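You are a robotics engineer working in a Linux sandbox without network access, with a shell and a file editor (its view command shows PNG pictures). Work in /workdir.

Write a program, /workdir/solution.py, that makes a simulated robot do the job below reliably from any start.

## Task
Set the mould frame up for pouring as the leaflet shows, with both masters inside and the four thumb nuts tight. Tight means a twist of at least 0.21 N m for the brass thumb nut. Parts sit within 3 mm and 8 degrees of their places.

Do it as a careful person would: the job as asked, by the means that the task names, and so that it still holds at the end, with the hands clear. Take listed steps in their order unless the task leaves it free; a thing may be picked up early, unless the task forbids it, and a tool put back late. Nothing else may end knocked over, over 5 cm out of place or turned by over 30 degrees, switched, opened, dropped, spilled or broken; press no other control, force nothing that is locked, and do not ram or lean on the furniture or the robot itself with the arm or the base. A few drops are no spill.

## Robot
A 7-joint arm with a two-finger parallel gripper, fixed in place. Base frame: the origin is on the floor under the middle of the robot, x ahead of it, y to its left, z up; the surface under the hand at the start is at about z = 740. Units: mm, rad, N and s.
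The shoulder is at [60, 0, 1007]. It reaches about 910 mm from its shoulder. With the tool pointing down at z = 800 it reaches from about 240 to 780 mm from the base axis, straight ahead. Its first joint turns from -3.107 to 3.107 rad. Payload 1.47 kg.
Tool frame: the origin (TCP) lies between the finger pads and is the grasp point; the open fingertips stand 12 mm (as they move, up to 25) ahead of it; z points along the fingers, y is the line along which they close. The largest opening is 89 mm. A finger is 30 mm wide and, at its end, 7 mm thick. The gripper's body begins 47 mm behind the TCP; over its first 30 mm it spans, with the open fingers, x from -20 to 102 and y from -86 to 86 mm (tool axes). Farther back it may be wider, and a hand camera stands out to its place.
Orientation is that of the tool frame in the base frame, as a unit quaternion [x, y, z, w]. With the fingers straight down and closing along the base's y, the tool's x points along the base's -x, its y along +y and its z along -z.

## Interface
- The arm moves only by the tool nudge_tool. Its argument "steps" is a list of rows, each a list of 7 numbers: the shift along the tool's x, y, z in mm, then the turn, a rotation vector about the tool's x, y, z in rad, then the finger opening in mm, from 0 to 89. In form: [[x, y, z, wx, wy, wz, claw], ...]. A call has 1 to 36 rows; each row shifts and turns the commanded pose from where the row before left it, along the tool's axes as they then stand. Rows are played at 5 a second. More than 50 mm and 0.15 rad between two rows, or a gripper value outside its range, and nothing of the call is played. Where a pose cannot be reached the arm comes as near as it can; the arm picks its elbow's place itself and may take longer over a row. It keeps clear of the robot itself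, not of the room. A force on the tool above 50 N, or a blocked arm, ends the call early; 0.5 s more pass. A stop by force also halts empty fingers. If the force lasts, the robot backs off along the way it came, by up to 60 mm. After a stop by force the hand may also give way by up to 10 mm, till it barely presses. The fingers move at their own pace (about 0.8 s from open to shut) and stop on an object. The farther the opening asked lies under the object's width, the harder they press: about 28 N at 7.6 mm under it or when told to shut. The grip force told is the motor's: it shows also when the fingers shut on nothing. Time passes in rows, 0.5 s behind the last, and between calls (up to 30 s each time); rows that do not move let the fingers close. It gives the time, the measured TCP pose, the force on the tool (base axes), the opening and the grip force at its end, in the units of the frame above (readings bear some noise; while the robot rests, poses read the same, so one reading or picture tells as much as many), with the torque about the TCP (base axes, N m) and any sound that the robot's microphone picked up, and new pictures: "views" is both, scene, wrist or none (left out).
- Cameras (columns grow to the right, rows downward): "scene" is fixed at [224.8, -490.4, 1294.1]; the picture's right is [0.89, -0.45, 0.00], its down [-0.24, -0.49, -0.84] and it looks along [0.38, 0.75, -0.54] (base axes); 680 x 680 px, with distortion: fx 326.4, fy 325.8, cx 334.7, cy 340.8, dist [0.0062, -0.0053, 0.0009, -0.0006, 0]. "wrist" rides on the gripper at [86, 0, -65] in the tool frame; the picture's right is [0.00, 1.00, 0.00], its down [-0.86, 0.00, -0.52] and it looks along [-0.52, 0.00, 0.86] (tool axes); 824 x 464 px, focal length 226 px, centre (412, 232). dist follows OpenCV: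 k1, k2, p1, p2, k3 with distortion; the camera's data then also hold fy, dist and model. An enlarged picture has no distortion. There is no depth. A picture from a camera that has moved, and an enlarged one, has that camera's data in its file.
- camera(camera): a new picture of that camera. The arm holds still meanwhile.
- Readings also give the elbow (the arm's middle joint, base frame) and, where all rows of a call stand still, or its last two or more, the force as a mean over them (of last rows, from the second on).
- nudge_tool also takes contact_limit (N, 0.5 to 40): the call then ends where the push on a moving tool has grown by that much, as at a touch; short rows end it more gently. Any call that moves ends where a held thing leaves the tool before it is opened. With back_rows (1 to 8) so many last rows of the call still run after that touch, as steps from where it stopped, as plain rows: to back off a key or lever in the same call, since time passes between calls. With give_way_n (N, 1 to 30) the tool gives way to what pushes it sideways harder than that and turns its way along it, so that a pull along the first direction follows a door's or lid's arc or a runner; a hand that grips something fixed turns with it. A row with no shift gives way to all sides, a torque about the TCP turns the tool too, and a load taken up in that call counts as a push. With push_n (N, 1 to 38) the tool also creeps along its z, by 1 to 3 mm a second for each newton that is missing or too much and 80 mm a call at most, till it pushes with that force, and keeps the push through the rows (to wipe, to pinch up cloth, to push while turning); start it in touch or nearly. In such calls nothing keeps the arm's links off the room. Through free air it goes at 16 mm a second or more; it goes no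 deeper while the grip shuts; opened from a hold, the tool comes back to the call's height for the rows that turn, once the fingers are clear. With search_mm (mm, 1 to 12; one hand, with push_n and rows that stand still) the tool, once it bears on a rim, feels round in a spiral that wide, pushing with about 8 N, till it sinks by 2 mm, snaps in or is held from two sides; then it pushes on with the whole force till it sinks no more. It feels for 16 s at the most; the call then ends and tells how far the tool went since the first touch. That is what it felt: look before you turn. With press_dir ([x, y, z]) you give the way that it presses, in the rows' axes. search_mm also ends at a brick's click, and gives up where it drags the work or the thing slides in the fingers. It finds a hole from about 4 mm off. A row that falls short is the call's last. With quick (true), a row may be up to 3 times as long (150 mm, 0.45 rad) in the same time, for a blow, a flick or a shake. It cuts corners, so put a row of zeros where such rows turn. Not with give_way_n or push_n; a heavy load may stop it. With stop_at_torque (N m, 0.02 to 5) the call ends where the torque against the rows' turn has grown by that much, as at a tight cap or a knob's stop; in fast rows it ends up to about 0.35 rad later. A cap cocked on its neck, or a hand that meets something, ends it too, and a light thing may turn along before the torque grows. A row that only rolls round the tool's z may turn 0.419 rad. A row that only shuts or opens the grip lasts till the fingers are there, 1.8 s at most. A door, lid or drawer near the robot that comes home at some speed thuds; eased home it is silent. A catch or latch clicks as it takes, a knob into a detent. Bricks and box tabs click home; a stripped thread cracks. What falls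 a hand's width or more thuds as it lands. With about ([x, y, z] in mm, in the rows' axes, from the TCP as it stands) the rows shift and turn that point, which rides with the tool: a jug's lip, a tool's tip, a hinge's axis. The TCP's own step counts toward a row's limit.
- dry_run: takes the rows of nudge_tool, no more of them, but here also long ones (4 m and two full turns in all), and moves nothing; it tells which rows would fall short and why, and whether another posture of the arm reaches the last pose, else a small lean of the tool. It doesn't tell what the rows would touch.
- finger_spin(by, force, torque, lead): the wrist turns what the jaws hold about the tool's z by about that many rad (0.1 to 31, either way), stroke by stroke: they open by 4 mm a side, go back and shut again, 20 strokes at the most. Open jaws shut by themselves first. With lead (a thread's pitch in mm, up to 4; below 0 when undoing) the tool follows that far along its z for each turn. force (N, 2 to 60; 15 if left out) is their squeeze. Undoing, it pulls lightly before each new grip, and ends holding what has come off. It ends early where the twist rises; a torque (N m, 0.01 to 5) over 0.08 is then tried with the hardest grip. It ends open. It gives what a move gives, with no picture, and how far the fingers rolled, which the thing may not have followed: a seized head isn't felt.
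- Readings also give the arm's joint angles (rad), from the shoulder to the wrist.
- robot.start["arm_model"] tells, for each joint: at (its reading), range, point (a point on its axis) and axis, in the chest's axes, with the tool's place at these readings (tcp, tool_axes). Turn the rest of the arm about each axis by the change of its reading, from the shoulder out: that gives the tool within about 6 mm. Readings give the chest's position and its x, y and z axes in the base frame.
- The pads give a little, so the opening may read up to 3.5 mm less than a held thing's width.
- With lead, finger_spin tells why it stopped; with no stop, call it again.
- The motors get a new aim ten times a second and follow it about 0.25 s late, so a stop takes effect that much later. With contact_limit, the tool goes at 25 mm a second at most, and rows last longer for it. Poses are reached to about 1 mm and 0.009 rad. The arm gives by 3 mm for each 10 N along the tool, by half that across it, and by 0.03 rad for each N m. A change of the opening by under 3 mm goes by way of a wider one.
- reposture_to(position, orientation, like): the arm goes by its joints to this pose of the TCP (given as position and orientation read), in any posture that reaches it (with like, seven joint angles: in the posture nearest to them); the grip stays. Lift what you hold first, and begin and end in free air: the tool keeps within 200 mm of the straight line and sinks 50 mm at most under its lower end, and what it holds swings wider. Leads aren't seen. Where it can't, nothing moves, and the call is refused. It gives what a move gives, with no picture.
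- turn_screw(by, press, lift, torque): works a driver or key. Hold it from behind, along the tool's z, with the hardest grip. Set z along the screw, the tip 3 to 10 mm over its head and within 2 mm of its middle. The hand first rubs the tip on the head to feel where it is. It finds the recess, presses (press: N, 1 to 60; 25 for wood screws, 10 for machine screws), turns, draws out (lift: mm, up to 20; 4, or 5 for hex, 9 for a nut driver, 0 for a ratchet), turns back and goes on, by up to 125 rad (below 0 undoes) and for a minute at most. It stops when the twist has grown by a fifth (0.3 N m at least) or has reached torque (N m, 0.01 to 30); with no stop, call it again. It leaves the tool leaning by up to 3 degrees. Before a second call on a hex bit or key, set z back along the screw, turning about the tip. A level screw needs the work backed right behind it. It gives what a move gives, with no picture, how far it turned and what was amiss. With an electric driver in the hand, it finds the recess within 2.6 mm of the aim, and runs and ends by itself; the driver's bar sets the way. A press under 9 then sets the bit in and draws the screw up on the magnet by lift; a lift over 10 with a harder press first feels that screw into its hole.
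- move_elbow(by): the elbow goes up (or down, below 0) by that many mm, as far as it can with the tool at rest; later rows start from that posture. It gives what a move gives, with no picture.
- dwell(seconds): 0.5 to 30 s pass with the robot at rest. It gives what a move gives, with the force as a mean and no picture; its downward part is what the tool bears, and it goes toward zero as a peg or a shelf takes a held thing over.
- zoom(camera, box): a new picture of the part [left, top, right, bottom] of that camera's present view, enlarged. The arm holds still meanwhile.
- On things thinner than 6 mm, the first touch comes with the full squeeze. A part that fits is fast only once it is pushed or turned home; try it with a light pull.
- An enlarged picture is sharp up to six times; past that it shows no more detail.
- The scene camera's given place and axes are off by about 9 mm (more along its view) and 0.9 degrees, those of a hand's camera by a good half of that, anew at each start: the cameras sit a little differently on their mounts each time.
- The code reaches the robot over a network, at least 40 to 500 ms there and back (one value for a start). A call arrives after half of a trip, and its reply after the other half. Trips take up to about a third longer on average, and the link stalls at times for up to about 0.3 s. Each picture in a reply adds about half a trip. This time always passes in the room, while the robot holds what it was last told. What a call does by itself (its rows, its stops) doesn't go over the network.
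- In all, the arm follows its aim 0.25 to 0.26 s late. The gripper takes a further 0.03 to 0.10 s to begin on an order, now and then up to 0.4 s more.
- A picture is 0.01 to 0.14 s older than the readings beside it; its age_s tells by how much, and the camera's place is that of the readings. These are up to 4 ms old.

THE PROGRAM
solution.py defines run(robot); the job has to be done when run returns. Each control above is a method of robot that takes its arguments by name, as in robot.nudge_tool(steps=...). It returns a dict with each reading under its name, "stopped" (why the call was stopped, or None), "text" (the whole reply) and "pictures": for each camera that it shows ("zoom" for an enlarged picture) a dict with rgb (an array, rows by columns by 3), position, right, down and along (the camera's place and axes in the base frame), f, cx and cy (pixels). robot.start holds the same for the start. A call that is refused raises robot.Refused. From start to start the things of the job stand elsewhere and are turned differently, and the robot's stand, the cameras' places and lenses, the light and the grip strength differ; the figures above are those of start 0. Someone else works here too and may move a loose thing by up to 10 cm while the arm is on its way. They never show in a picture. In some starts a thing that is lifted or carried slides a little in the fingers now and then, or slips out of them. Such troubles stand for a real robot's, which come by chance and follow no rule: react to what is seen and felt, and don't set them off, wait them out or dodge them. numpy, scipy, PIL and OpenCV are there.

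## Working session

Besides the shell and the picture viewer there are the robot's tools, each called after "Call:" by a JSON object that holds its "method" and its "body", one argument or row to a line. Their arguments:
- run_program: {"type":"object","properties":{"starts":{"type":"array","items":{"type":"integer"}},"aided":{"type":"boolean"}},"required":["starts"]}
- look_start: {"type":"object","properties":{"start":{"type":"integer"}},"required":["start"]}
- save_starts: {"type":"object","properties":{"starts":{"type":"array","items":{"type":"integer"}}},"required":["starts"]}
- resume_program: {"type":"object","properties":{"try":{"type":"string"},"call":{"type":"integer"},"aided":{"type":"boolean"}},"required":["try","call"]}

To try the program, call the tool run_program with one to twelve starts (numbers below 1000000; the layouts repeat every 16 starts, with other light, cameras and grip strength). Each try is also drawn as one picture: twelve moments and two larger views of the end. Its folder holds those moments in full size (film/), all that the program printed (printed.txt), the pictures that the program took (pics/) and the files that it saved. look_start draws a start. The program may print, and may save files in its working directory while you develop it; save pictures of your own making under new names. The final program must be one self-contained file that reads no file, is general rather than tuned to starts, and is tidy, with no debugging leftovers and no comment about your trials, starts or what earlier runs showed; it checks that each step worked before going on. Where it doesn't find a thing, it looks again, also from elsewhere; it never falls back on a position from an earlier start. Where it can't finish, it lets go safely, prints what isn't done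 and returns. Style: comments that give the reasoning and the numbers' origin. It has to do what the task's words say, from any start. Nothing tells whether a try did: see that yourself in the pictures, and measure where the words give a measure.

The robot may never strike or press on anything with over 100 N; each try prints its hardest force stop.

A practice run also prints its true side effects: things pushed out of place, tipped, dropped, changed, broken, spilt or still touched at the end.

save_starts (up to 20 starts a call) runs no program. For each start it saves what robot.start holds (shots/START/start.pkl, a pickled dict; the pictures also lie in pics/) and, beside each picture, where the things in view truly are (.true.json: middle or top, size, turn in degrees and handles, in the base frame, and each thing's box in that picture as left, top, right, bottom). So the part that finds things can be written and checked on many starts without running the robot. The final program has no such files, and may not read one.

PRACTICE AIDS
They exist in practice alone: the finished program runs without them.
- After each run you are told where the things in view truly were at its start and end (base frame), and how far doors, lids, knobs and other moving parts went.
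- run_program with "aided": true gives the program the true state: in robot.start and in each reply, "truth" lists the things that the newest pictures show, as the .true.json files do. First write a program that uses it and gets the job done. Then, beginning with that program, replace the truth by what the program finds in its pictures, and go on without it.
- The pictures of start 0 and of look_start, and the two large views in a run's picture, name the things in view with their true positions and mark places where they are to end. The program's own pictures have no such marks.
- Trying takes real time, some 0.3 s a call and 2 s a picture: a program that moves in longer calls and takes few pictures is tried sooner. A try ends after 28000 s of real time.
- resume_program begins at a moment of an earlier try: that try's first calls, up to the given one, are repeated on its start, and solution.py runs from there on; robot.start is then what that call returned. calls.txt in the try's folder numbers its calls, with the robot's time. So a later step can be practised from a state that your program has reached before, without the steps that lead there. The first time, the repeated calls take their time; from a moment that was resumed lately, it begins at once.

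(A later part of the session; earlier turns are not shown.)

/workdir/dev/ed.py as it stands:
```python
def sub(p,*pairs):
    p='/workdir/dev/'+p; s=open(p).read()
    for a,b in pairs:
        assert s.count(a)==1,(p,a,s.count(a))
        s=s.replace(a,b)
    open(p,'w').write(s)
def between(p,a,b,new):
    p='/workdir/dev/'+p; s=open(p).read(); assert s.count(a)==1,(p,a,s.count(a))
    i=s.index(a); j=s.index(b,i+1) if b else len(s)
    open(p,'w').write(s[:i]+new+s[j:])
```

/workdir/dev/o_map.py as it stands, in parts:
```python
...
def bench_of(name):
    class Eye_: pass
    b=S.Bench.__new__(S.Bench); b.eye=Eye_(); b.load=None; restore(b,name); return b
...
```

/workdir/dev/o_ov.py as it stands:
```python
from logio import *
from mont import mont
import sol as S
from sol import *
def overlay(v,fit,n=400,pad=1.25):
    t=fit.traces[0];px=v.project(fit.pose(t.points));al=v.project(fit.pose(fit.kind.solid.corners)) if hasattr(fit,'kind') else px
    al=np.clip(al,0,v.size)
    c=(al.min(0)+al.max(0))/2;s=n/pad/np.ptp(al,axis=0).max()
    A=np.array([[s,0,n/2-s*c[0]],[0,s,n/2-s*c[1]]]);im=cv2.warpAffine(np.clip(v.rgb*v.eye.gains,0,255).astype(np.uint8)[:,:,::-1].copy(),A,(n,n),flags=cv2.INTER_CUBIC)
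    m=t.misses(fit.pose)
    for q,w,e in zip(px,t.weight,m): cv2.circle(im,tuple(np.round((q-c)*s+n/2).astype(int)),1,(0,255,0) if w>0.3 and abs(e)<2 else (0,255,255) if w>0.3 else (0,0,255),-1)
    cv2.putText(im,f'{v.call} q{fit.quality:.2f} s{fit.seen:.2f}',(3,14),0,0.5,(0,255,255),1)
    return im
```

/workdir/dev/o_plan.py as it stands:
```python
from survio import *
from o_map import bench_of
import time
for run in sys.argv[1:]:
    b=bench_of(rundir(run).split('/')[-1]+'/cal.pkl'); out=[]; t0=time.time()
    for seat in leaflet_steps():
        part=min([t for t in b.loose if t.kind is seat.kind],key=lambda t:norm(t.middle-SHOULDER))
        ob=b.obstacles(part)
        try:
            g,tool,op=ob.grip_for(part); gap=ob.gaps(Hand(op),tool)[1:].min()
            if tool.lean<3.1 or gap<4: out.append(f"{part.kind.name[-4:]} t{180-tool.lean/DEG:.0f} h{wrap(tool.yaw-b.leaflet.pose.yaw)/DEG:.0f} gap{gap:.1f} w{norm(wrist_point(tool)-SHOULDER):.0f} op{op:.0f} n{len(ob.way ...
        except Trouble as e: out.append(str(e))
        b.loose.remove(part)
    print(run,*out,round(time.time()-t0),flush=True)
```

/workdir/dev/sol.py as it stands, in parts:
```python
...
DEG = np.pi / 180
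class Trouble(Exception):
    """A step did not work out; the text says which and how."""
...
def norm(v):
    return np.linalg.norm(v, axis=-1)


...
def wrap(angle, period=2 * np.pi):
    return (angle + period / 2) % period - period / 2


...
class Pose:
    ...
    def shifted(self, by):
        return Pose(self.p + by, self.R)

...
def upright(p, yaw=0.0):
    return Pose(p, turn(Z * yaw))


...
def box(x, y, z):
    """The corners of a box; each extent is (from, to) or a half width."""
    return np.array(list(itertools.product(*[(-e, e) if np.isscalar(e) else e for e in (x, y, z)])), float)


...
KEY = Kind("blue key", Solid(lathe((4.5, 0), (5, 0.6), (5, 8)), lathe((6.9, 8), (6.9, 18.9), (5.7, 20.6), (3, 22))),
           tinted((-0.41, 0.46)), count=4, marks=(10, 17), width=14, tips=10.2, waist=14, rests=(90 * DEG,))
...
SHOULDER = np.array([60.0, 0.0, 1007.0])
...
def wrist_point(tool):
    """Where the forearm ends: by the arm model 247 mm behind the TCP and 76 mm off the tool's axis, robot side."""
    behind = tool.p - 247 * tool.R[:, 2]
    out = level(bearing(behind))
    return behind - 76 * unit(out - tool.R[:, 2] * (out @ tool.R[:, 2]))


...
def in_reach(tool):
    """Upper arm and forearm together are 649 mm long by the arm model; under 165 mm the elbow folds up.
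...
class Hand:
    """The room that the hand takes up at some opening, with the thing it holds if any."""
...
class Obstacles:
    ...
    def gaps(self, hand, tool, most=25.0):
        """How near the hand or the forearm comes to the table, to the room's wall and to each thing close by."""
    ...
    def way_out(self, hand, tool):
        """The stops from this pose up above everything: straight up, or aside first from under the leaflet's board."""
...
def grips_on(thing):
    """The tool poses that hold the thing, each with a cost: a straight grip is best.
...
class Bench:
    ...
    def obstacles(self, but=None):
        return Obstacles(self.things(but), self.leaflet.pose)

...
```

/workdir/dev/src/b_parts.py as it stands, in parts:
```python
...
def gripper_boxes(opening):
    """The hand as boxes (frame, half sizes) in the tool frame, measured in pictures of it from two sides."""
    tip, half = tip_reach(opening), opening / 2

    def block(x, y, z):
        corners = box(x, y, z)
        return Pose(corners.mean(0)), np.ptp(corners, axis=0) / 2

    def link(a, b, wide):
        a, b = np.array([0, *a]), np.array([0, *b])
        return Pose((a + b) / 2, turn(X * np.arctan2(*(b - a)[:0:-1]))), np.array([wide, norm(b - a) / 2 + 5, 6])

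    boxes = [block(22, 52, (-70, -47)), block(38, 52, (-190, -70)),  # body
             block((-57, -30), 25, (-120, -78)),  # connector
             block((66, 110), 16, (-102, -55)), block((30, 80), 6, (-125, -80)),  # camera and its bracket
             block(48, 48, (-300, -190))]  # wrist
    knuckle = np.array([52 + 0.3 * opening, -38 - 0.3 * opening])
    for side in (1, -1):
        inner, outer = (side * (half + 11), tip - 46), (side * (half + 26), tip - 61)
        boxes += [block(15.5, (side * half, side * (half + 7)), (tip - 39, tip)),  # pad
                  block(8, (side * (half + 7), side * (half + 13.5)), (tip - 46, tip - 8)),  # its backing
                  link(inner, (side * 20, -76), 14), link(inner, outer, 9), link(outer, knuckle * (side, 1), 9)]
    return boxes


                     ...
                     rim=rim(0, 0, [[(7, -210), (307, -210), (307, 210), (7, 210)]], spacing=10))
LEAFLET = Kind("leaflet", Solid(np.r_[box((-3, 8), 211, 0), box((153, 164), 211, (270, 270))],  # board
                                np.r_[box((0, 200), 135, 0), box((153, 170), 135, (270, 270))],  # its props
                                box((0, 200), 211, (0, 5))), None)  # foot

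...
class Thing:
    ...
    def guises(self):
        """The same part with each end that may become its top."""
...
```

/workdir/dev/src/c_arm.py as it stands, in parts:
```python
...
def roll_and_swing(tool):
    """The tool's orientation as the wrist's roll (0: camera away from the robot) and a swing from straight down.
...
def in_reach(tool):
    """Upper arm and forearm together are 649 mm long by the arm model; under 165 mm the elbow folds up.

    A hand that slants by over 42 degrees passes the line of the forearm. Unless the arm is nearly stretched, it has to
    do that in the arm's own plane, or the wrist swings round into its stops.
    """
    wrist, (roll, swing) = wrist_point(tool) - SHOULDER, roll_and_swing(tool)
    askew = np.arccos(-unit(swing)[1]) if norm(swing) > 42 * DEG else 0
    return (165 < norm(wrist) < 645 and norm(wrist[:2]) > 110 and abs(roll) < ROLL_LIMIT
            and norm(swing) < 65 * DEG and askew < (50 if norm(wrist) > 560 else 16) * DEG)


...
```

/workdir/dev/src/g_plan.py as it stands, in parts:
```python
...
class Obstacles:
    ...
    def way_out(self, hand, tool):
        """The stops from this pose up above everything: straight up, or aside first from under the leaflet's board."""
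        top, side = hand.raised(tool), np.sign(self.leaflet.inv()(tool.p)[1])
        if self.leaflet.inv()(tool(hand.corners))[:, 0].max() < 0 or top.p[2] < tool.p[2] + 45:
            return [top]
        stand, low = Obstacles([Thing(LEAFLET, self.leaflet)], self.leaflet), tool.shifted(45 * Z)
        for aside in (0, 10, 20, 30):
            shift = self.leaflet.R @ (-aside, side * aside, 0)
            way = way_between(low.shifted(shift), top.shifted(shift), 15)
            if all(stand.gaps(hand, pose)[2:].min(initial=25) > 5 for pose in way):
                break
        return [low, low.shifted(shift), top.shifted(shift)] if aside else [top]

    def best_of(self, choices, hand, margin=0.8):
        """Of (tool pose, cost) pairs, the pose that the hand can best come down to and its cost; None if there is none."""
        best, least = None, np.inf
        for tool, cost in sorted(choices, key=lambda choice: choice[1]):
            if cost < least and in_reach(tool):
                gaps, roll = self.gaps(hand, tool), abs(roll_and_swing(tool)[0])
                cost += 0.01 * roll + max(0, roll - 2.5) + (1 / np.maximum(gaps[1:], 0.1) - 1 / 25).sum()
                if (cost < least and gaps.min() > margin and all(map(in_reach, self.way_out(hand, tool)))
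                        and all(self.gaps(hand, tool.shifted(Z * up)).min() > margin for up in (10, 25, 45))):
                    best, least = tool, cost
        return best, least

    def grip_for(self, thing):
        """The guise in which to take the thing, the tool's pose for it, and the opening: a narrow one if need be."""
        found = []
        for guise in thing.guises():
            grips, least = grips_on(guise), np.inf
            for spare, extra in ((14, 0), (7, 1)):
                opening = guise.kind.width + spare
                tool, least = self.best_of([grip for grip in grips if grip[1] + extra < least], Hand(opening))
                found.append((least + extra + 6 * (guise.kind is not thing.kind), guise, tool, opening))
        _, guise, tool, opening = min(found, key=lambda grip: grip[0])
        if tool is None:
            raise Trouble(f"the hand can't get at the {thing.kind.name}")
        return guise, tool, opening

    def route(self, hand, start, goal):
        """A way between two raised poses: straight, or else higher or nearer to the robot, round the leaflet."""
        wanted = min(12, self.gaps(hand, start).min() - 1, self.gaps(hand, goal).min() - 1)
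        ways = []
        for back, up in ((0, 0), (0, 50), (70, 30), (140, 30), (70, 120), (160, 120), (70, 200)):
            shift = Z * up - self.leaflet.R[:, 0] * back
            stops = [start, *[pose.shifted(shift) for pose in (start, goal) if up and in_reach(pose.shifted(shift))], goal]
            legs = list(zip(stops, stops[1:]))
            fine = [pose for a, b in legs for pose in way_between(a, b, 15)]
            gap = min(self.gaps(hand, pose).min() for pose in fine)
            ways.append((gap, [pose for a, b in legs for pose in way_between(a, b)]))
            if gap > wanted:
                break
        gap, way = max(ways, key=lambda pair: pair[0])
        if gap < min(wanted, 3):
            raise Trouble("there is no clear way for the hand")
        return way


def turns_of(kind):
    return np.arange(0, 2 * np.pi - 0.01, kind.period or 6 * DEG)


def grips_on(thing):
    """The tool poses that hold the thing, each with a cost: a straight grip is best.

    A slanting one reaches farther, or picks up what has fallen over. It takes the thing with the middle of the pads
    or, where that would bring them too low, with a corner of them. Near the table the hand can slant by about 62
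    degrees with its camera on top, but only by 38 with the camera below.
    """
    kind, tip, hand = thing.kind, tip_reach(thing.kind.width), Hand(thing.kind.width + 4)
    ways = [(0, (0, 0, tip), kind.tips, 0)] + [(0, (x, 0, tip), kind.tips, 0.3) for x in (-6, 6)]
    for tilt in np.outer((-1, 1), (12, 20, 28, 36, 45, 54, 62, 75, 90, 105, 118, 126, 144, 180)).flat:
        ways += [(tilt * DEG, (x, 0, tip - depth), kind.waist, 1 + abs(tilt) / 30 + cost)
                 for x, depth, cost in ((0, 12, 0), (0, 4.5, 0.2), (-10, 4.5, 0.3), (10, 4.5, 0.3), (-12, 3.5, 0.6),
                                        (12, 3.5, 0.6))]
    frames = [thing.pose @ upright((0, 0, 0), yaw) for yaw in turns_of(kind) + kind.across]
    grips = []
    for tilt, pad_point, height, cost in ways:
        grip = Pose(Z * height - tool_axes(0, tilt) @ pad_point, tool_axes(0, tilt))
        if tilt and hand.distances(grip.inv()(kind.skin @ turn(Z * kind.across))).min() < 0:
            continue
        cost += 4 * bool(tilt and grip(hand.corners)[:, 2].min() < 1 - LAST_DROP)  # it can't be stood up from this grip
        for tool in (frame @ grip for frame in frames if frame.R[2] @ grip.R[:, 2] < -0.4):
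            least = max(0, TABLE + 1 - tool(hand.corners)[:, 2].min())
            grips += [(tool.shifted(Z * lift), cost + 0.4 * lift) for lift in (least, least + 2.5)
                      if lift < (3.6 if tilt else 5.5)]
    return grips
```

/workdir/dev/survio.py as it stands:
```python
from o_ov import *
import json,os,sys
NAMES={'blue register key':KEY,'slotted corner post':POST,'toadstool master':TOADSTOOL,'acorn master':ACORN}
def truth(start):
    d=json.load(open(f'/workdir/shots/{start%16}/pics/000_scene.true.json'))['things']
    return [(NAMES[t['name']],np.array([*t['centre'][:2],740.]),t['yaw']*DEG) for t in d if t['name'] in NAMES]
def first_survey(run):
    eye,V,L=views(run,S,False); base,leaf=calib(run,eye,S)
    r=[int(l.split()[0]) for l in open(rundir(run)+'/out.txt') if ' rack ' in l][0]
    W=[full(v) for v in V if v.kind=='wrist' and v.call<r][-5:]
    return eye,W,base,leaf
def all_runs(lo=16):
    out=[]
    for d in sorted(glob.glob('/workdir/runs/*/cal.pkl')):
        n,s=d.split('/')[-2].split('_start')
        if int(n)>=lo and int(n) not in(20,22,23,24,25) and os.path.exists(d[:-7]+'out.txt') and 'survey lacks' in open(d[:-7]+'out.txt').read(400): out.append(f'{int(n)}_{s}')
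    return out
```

```bash
cd /workdir/dev && export OMP_NUM_THREADS=1 && timeout 300 python3 - <<'E'
from survio import *
from o_map import bench_of
b=bench_of('019_start14/cal.pkl'); key=max([t for t in b.loose if t.kind is KEY],key=lambda t:norm(t.middle-SHOULDER))
ob=b.obstacles(key); hand=Hand(21); n=0
for tool,c in sorted(grips_on(key),key=lambda g:g[1]):
    h=wrap(tool.yaw-b.leaflet.pose.yaw)/DEG
    if -1<h<16 and 180-tool.lean/DEG>44:
        w=ob.way_out(hand,tool)
        print(round(c,2),'h',round(h),'t',round(180-tool.lean/DEG),'w',[round(norm(wrist_point(t)-SHOULDER)) for t in [tool]+w],in_reach(tool),ob.gaps(hand,tool).round(1),[round(ob.gaps(hand,tool.shifted(Z*u)).min(),1) for u in (10,25,45)]); n+=1
        if n>24: break
E
```

```text
2.8 h 4 t 45 w [656, 651, 639, 638] False [ 6.9 14.9 -8.4 25. ] [np.float64(-8.6), np.float64(-8.7), np.float64(-9.0)]
2.8 h 10 t 45 w [664, 659, 649, 648] False [ 6.9 13.6 -2.4 25. ] [np.float64(-3.0), np.float64(-4.1), np.float64(-4.2)]
2.8 h 16 t 45 w [673, 669, 663, 662] False [ 6.9 12.7  2.9 25. ] [np.float64(2.0), np.float64(0.3), np.float64(-0.6)]
3.1 h 4 t 54 w [643, 635, 624, 619] True [ 6.9 25.  -7.7 25.  25. ] [np.float64(-8.0), np.float64(-8.4), np.float64(-5.5)]
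3.1 h 10 t 54 w [651, 644, 634, 630] False [ 6.9 25.  -1.3 25.  25. ] [np.float64(-1.3), np.float64(-2.5), np.float64(-2.7)]
3.1 h 16 t 54 w [662, 655, 649, 646] False [ 6.9 24.7  4.9 25.  25. ] [np.float64(4.7), np.float64(2.1), np.float64(2.1)]
3.1 h 4 t 45 w [656, 651, 640, 638] False [ 9.  14.2 -8.4 25. ] [np.float64(-8.6), np.float64(-9.0), np.float64(-9.0)]
3.1 h 10 t 45 w [664, 659, 649, 648] False [ 9.  12.9 -2.4 25. ] [np.float64(-3.0), np.float64(-4.1), np.float64(-4.2)]
3.1 h 16 t 45 w [674, 669, 663, 662] False [ 9.  12.   2.5 25. ] [np.float64(2.0), np.float64(0.3), np.float64(0.2)]
3.17 h 4 t 45 w [651, 645, 634, 632] False [ 1. 22. -8. 25. 25.] [np.float64(-8.2), np.float64(-8.6), np.float64(-5.5)]
3.17 h 10 t 45 w [659, 654, 644, 642] False [ 1.  20.6 -1.3 25.  25. ] [np.float64(-2.4), np.float64(-3.0), np.float64(-3.0)]
3.17 h 16 t 45 w [669, 665, 658, 657] False [ 1.  19.5  4.7 25.  25. ] [np.float64(2.9), np.float64(2.0), np.float64(1.7)]
3.37 h 4 t 62 w [636, 627, 616, 608] True [ 7.  25.  -7.1 23.3  5.7] [np.float64(-7.5), np.float64(-7.3), np.float64(-6.3)]
3.37 h 10 t 62 w [645, 636, 626, 619] True [ 7.  25.  -0.2 21.7 23.8] [np.float64(-0.2), np.float64(-0.6), np.float64(-1.3)]
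3.37 h 16 t 62 w [656, 648, 642, 635] False [ 7.  25.   6.8 21.7 25. ] [np.float64(6.5), np.float64(6.2), np.float64(3.6)]
3.4 h 4 t 54 w [643, 635, 624, 620] True [ 9.1 25.  -7.7 25.  25. ] [np.float64(-8.0), np.float64(-8.1), np.float64(-5.5)]
3.4 h 10 t 54 w [651, 644, 634, 630] False [ 9.1 25.  -1.3 25.  25. ] [np.float64(-1.6), np.float64(-3.0), np.float64(-3.0)]
3.4 h 16 t 54 w [662, 655, 649, 646] False [ 9.1 24.3  4.7 25.  25. ] [np.float64(4.5), np.float64(2.0), np.float64(2.0)]
3.67 h 4 t 62 w [636, 627, 616, 608] True [ 9.3 25.  -7.1 25.   7.4] [np.float64(-7.5), np.float64(-6.4), np.float64(-7.3)]
3.67 h 10 t 62 w [644, 635, 629, 622] True [ 9.3 25.  -0.2 23.9 25. ] [np.float64(-0.4), np.float64(-0.6), np.float64(-1.6)]
3.67 h 16 t 62 w [655, 647, 641, 635] False [ 9.3 25.   6.5 23.9 25. ] [np.float64(6.4), np.float64(5.7), np.float64(2.6)]
3.8 h 4 t 45 w [655, 650, 639, 638] False [ 9.4 14.9 -8.4 25. ] [np.float64(-8.6), np.float64(-9.0), np.float64(-9.0)]
3.8 h 10 t 45 w [663, 659, 648, 648] False [ 9.4 13.6 -2.4 25. ] [np.float64(-3.0), np.float64(-4.1), np.float64(-4.2)]
3.8 h 16 t 45 w [673, 669, 662, 662] False [ 9.4 12.7  2.6 25. ] [np.float64(2.0), np.float64(0.3), np.float64(0.2)]
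3.88 h 4 t 54 w [639, 631, 620, 615] True [ 1.  25.  -7.5 25.  23.7] [np.float64(-7.6), np.float64(-7.7), np.float64(-7.2)]
```

```bash
cd /workdir/dev && export OMP_NUM_THREADS=1 && python3 - <<'E'
from ed import *
sub('src/b_parts.py',
("""    boxes = [block(22, 52, (-70, -47)), block(38, 52, (-190, -70)),  # body
""","""    boxes = [block(22, 52, (-190, -47)), block(38, 40, (-190, -70)),  # the oval body
"""),
("""np.r_[box((-3, 8), 211, 0), box((153, 164), 211, (270, 270))]""","""np.r_[box((-3, 7), 210, 0), box((153, 163), 210, (270, 270))]"""),
("box((0, 200), 211, (0, 5))","box((0, 200), 210, (0, 5))"))
sub('src/c_arm.py',("165 < norm(wrist) < 645","165 < norm(wrist) < 648"),("norm(swing) < 65 * DEG","norm(swing) < 70 * DEG"))
between('src/g_plan.py','    def best_of','    def route','''    def best_of(self, choices, hand, margin=0.8):
        """Of (tool pose, cost) pairs, the pose that the hand can best come down to, or None; and its whole cost."""
        best, least = None, np.inf
        for tool, cost in sorted(choices, key=lambda choice: choice[1]):
            if cost < least and in_reach(tool):
                gaps, roll = self.gaps(hand, tool), abs(roll_and_swing(tool)[0])
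                cost += 0.01 * roll + max(0, roll - 2.5) + max(0, norm(wrist_point(tool) - SHOULDER) - 638) / 12
                cost += (1 / np.maximum(gaps[1:], 0.1) - 1 / 25).sum()
                if (cost < least and gaps.min() > margin and all(map(in_reach, self.way_out(hand, tool)))
                        and all(self.gaps(hand, tool.shifted(Z * up)).min() > margin for up in (10, 22, 35))):
                    best, least = tool, cost
        return best, least

    def grip_for(self, thing):
        """The guise in which to take the thing, the tool's pose for it, and the opening: a narrow one if need be."""
        best, least = None, np.inf
        for slanting, guise in itertools.product((False, True), thing.guises()):
            detour = 6 * (guise.kind is not thing.kind)
            grips = grips_on(guise, slanting) if least > slanting + detour else []
            for spare, extra in ((14, detour), (7, detour + 1)):
                opening = guise.kind.width + spare
                tool, cost = self.best_of([(tool, c + extra) for tool, c in grips if c + extra < least], Hand(opening))
                if cost < least:
                    best, least = (guise, tool, opening), cost
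        if not best:
            raise Trouble(f"the hand can't get at the {thing.kind.name}")
        return best

''')
sub('src/g_plan.py',("top.p[2] < tool.p[2] + 45","top.p[2] < tool.p[2] + 35"),("tool.shifted(45 * Z)","tool.shifted(35 * Z)"),
("""def turns_of(kind):
    return np.arange(0, 2 * np.pi - 0.01, kind.period or 6 * DEG)""","""def turns_of(kind, step=10 * DEG):
    return np.arange(0, 2 * np.pi - 0.01, kind.period or step)"""),
("def grips_on(thing):","def grips_on(thing, slanting):"),
("""    for tilt in np.outer((-1, 1), (12, 20, 28, 36, 45, 54, 62, 75, 90, 105, 118, 126, 144, 180)).flat:
        ways += [(tilt * DEG, (x, 0, tip - depth), kind.waist, 1 + abs(tilt) / 30 + cost)
                 for x, depth, cost in ((0, 12, 0), (0, 4.5, 0.2), (-10, 4.5, 0.3), (10, 4.5, 0.3), (-12, 3.5, 0.6),
                                        (12, 3.5, 0.6))]
    frames = [thing.pose @ upright((0, 0, 0), yaw) for yaw in turns_of(kind) + kind.across]
""","""    if slanting:
        ways = [(tilt * DEG, (x, 0, tip - depth), kind.waist, 1 + abs(tilt) / 30 + cost)
                for tilt in np.outer((-1, 1), (12, 20, 28, 36, 45, 54, 62, 68, 80, 90, 105, 118, 126, 144, 180)).flat
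                for x, depth, cost in ((0, 12, 0), (0, 4.5, 0.2), (-10, 4.5, 0.3), (10, 4.5, 0.3), (-12, 3.5, 0.6),
                                       (12, 3.5, 0.6))]
    frames = [thing.pose @ upright((0, 0, 0), yaw) for yaw in turns_of(kind, (3 if slanting else 10) * DEG) + kind.across]
"""),("slant by about 62","slant by about 68"))
E
./build.sh; timeout 500 python3 - <<'E'
from survio import *
from o_map import bench_of
import time
b=bench_of('019_start14/cal.pkl'); key=max([t for t in b.loose if t.kind is KEY],key=lambda t:norm(t.middle-SHOULDER))
ob=b.obstacles(key); p0=key.pose
for d in ((0,0),(2,0),(0,1.5),(0,3),(-2,-2)):
    key.pose=p0.shifted(b.leaflet.pose.R@(*d,0)); t0=time.time()
    try:
        g,tool,op=ob.grip_for(key); hand=Hand(op)
        print(d,'h',round(wrap(tool.yaw-b.leaflet.pose.yaw)/DEG),'t',round(180-tool.lean/DEG),op,[round(norm(wrist_point(t)-SHOULDER)) for t in [tool]+ob.way_out(hand,tool)],ob.gaps(hand,tool).round(1),round(time.time()-t0))
    except Trouble as e: print(d,e)
E
```

```text
1959 solution.py
(0, 0) h 10 t 62 28 [642, 635, 626, 615] [ 1.1 25.   3.3 16.2 22. ] 9
(2, 0) h 10 t 62 28 [644, 637, 627, 617] [ 1.1 25.   3.5 15.8 21.5] 8
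(0, 1.5) h 13 t 62 28 [647, 640, 634, 624] [ 1.1 25.   6.3 15.7 25. ] 8
(0, 3) h 13 t 62 28 [646, 639, 633, 623] [ 1.1 25.   4.9 15.7 25. ] 9
(-2, -2) h 10 t 62 28 [644, 637, 630, 621] [ 7.1 25.   4.7 21.7 25. ] 4
```

```bash
cd /workdir && ls && wc -l dev/src/*.py
```

```text
__pycache__
dev
pics
runs
shots
solution.py
start0
   150 dev/src/a_head.py
   232 dev/src/b_parts.py
   149 dev/src/c_arm.py
    98 dev/src/d_view.py
   174 dev/src/e_fit.py
   261 dev/src/f_find.py
   143 dev/src/g_plan.py
   314 dev/src/h_bench.py
   390 dev/src/i_work.py
  1911 total
```

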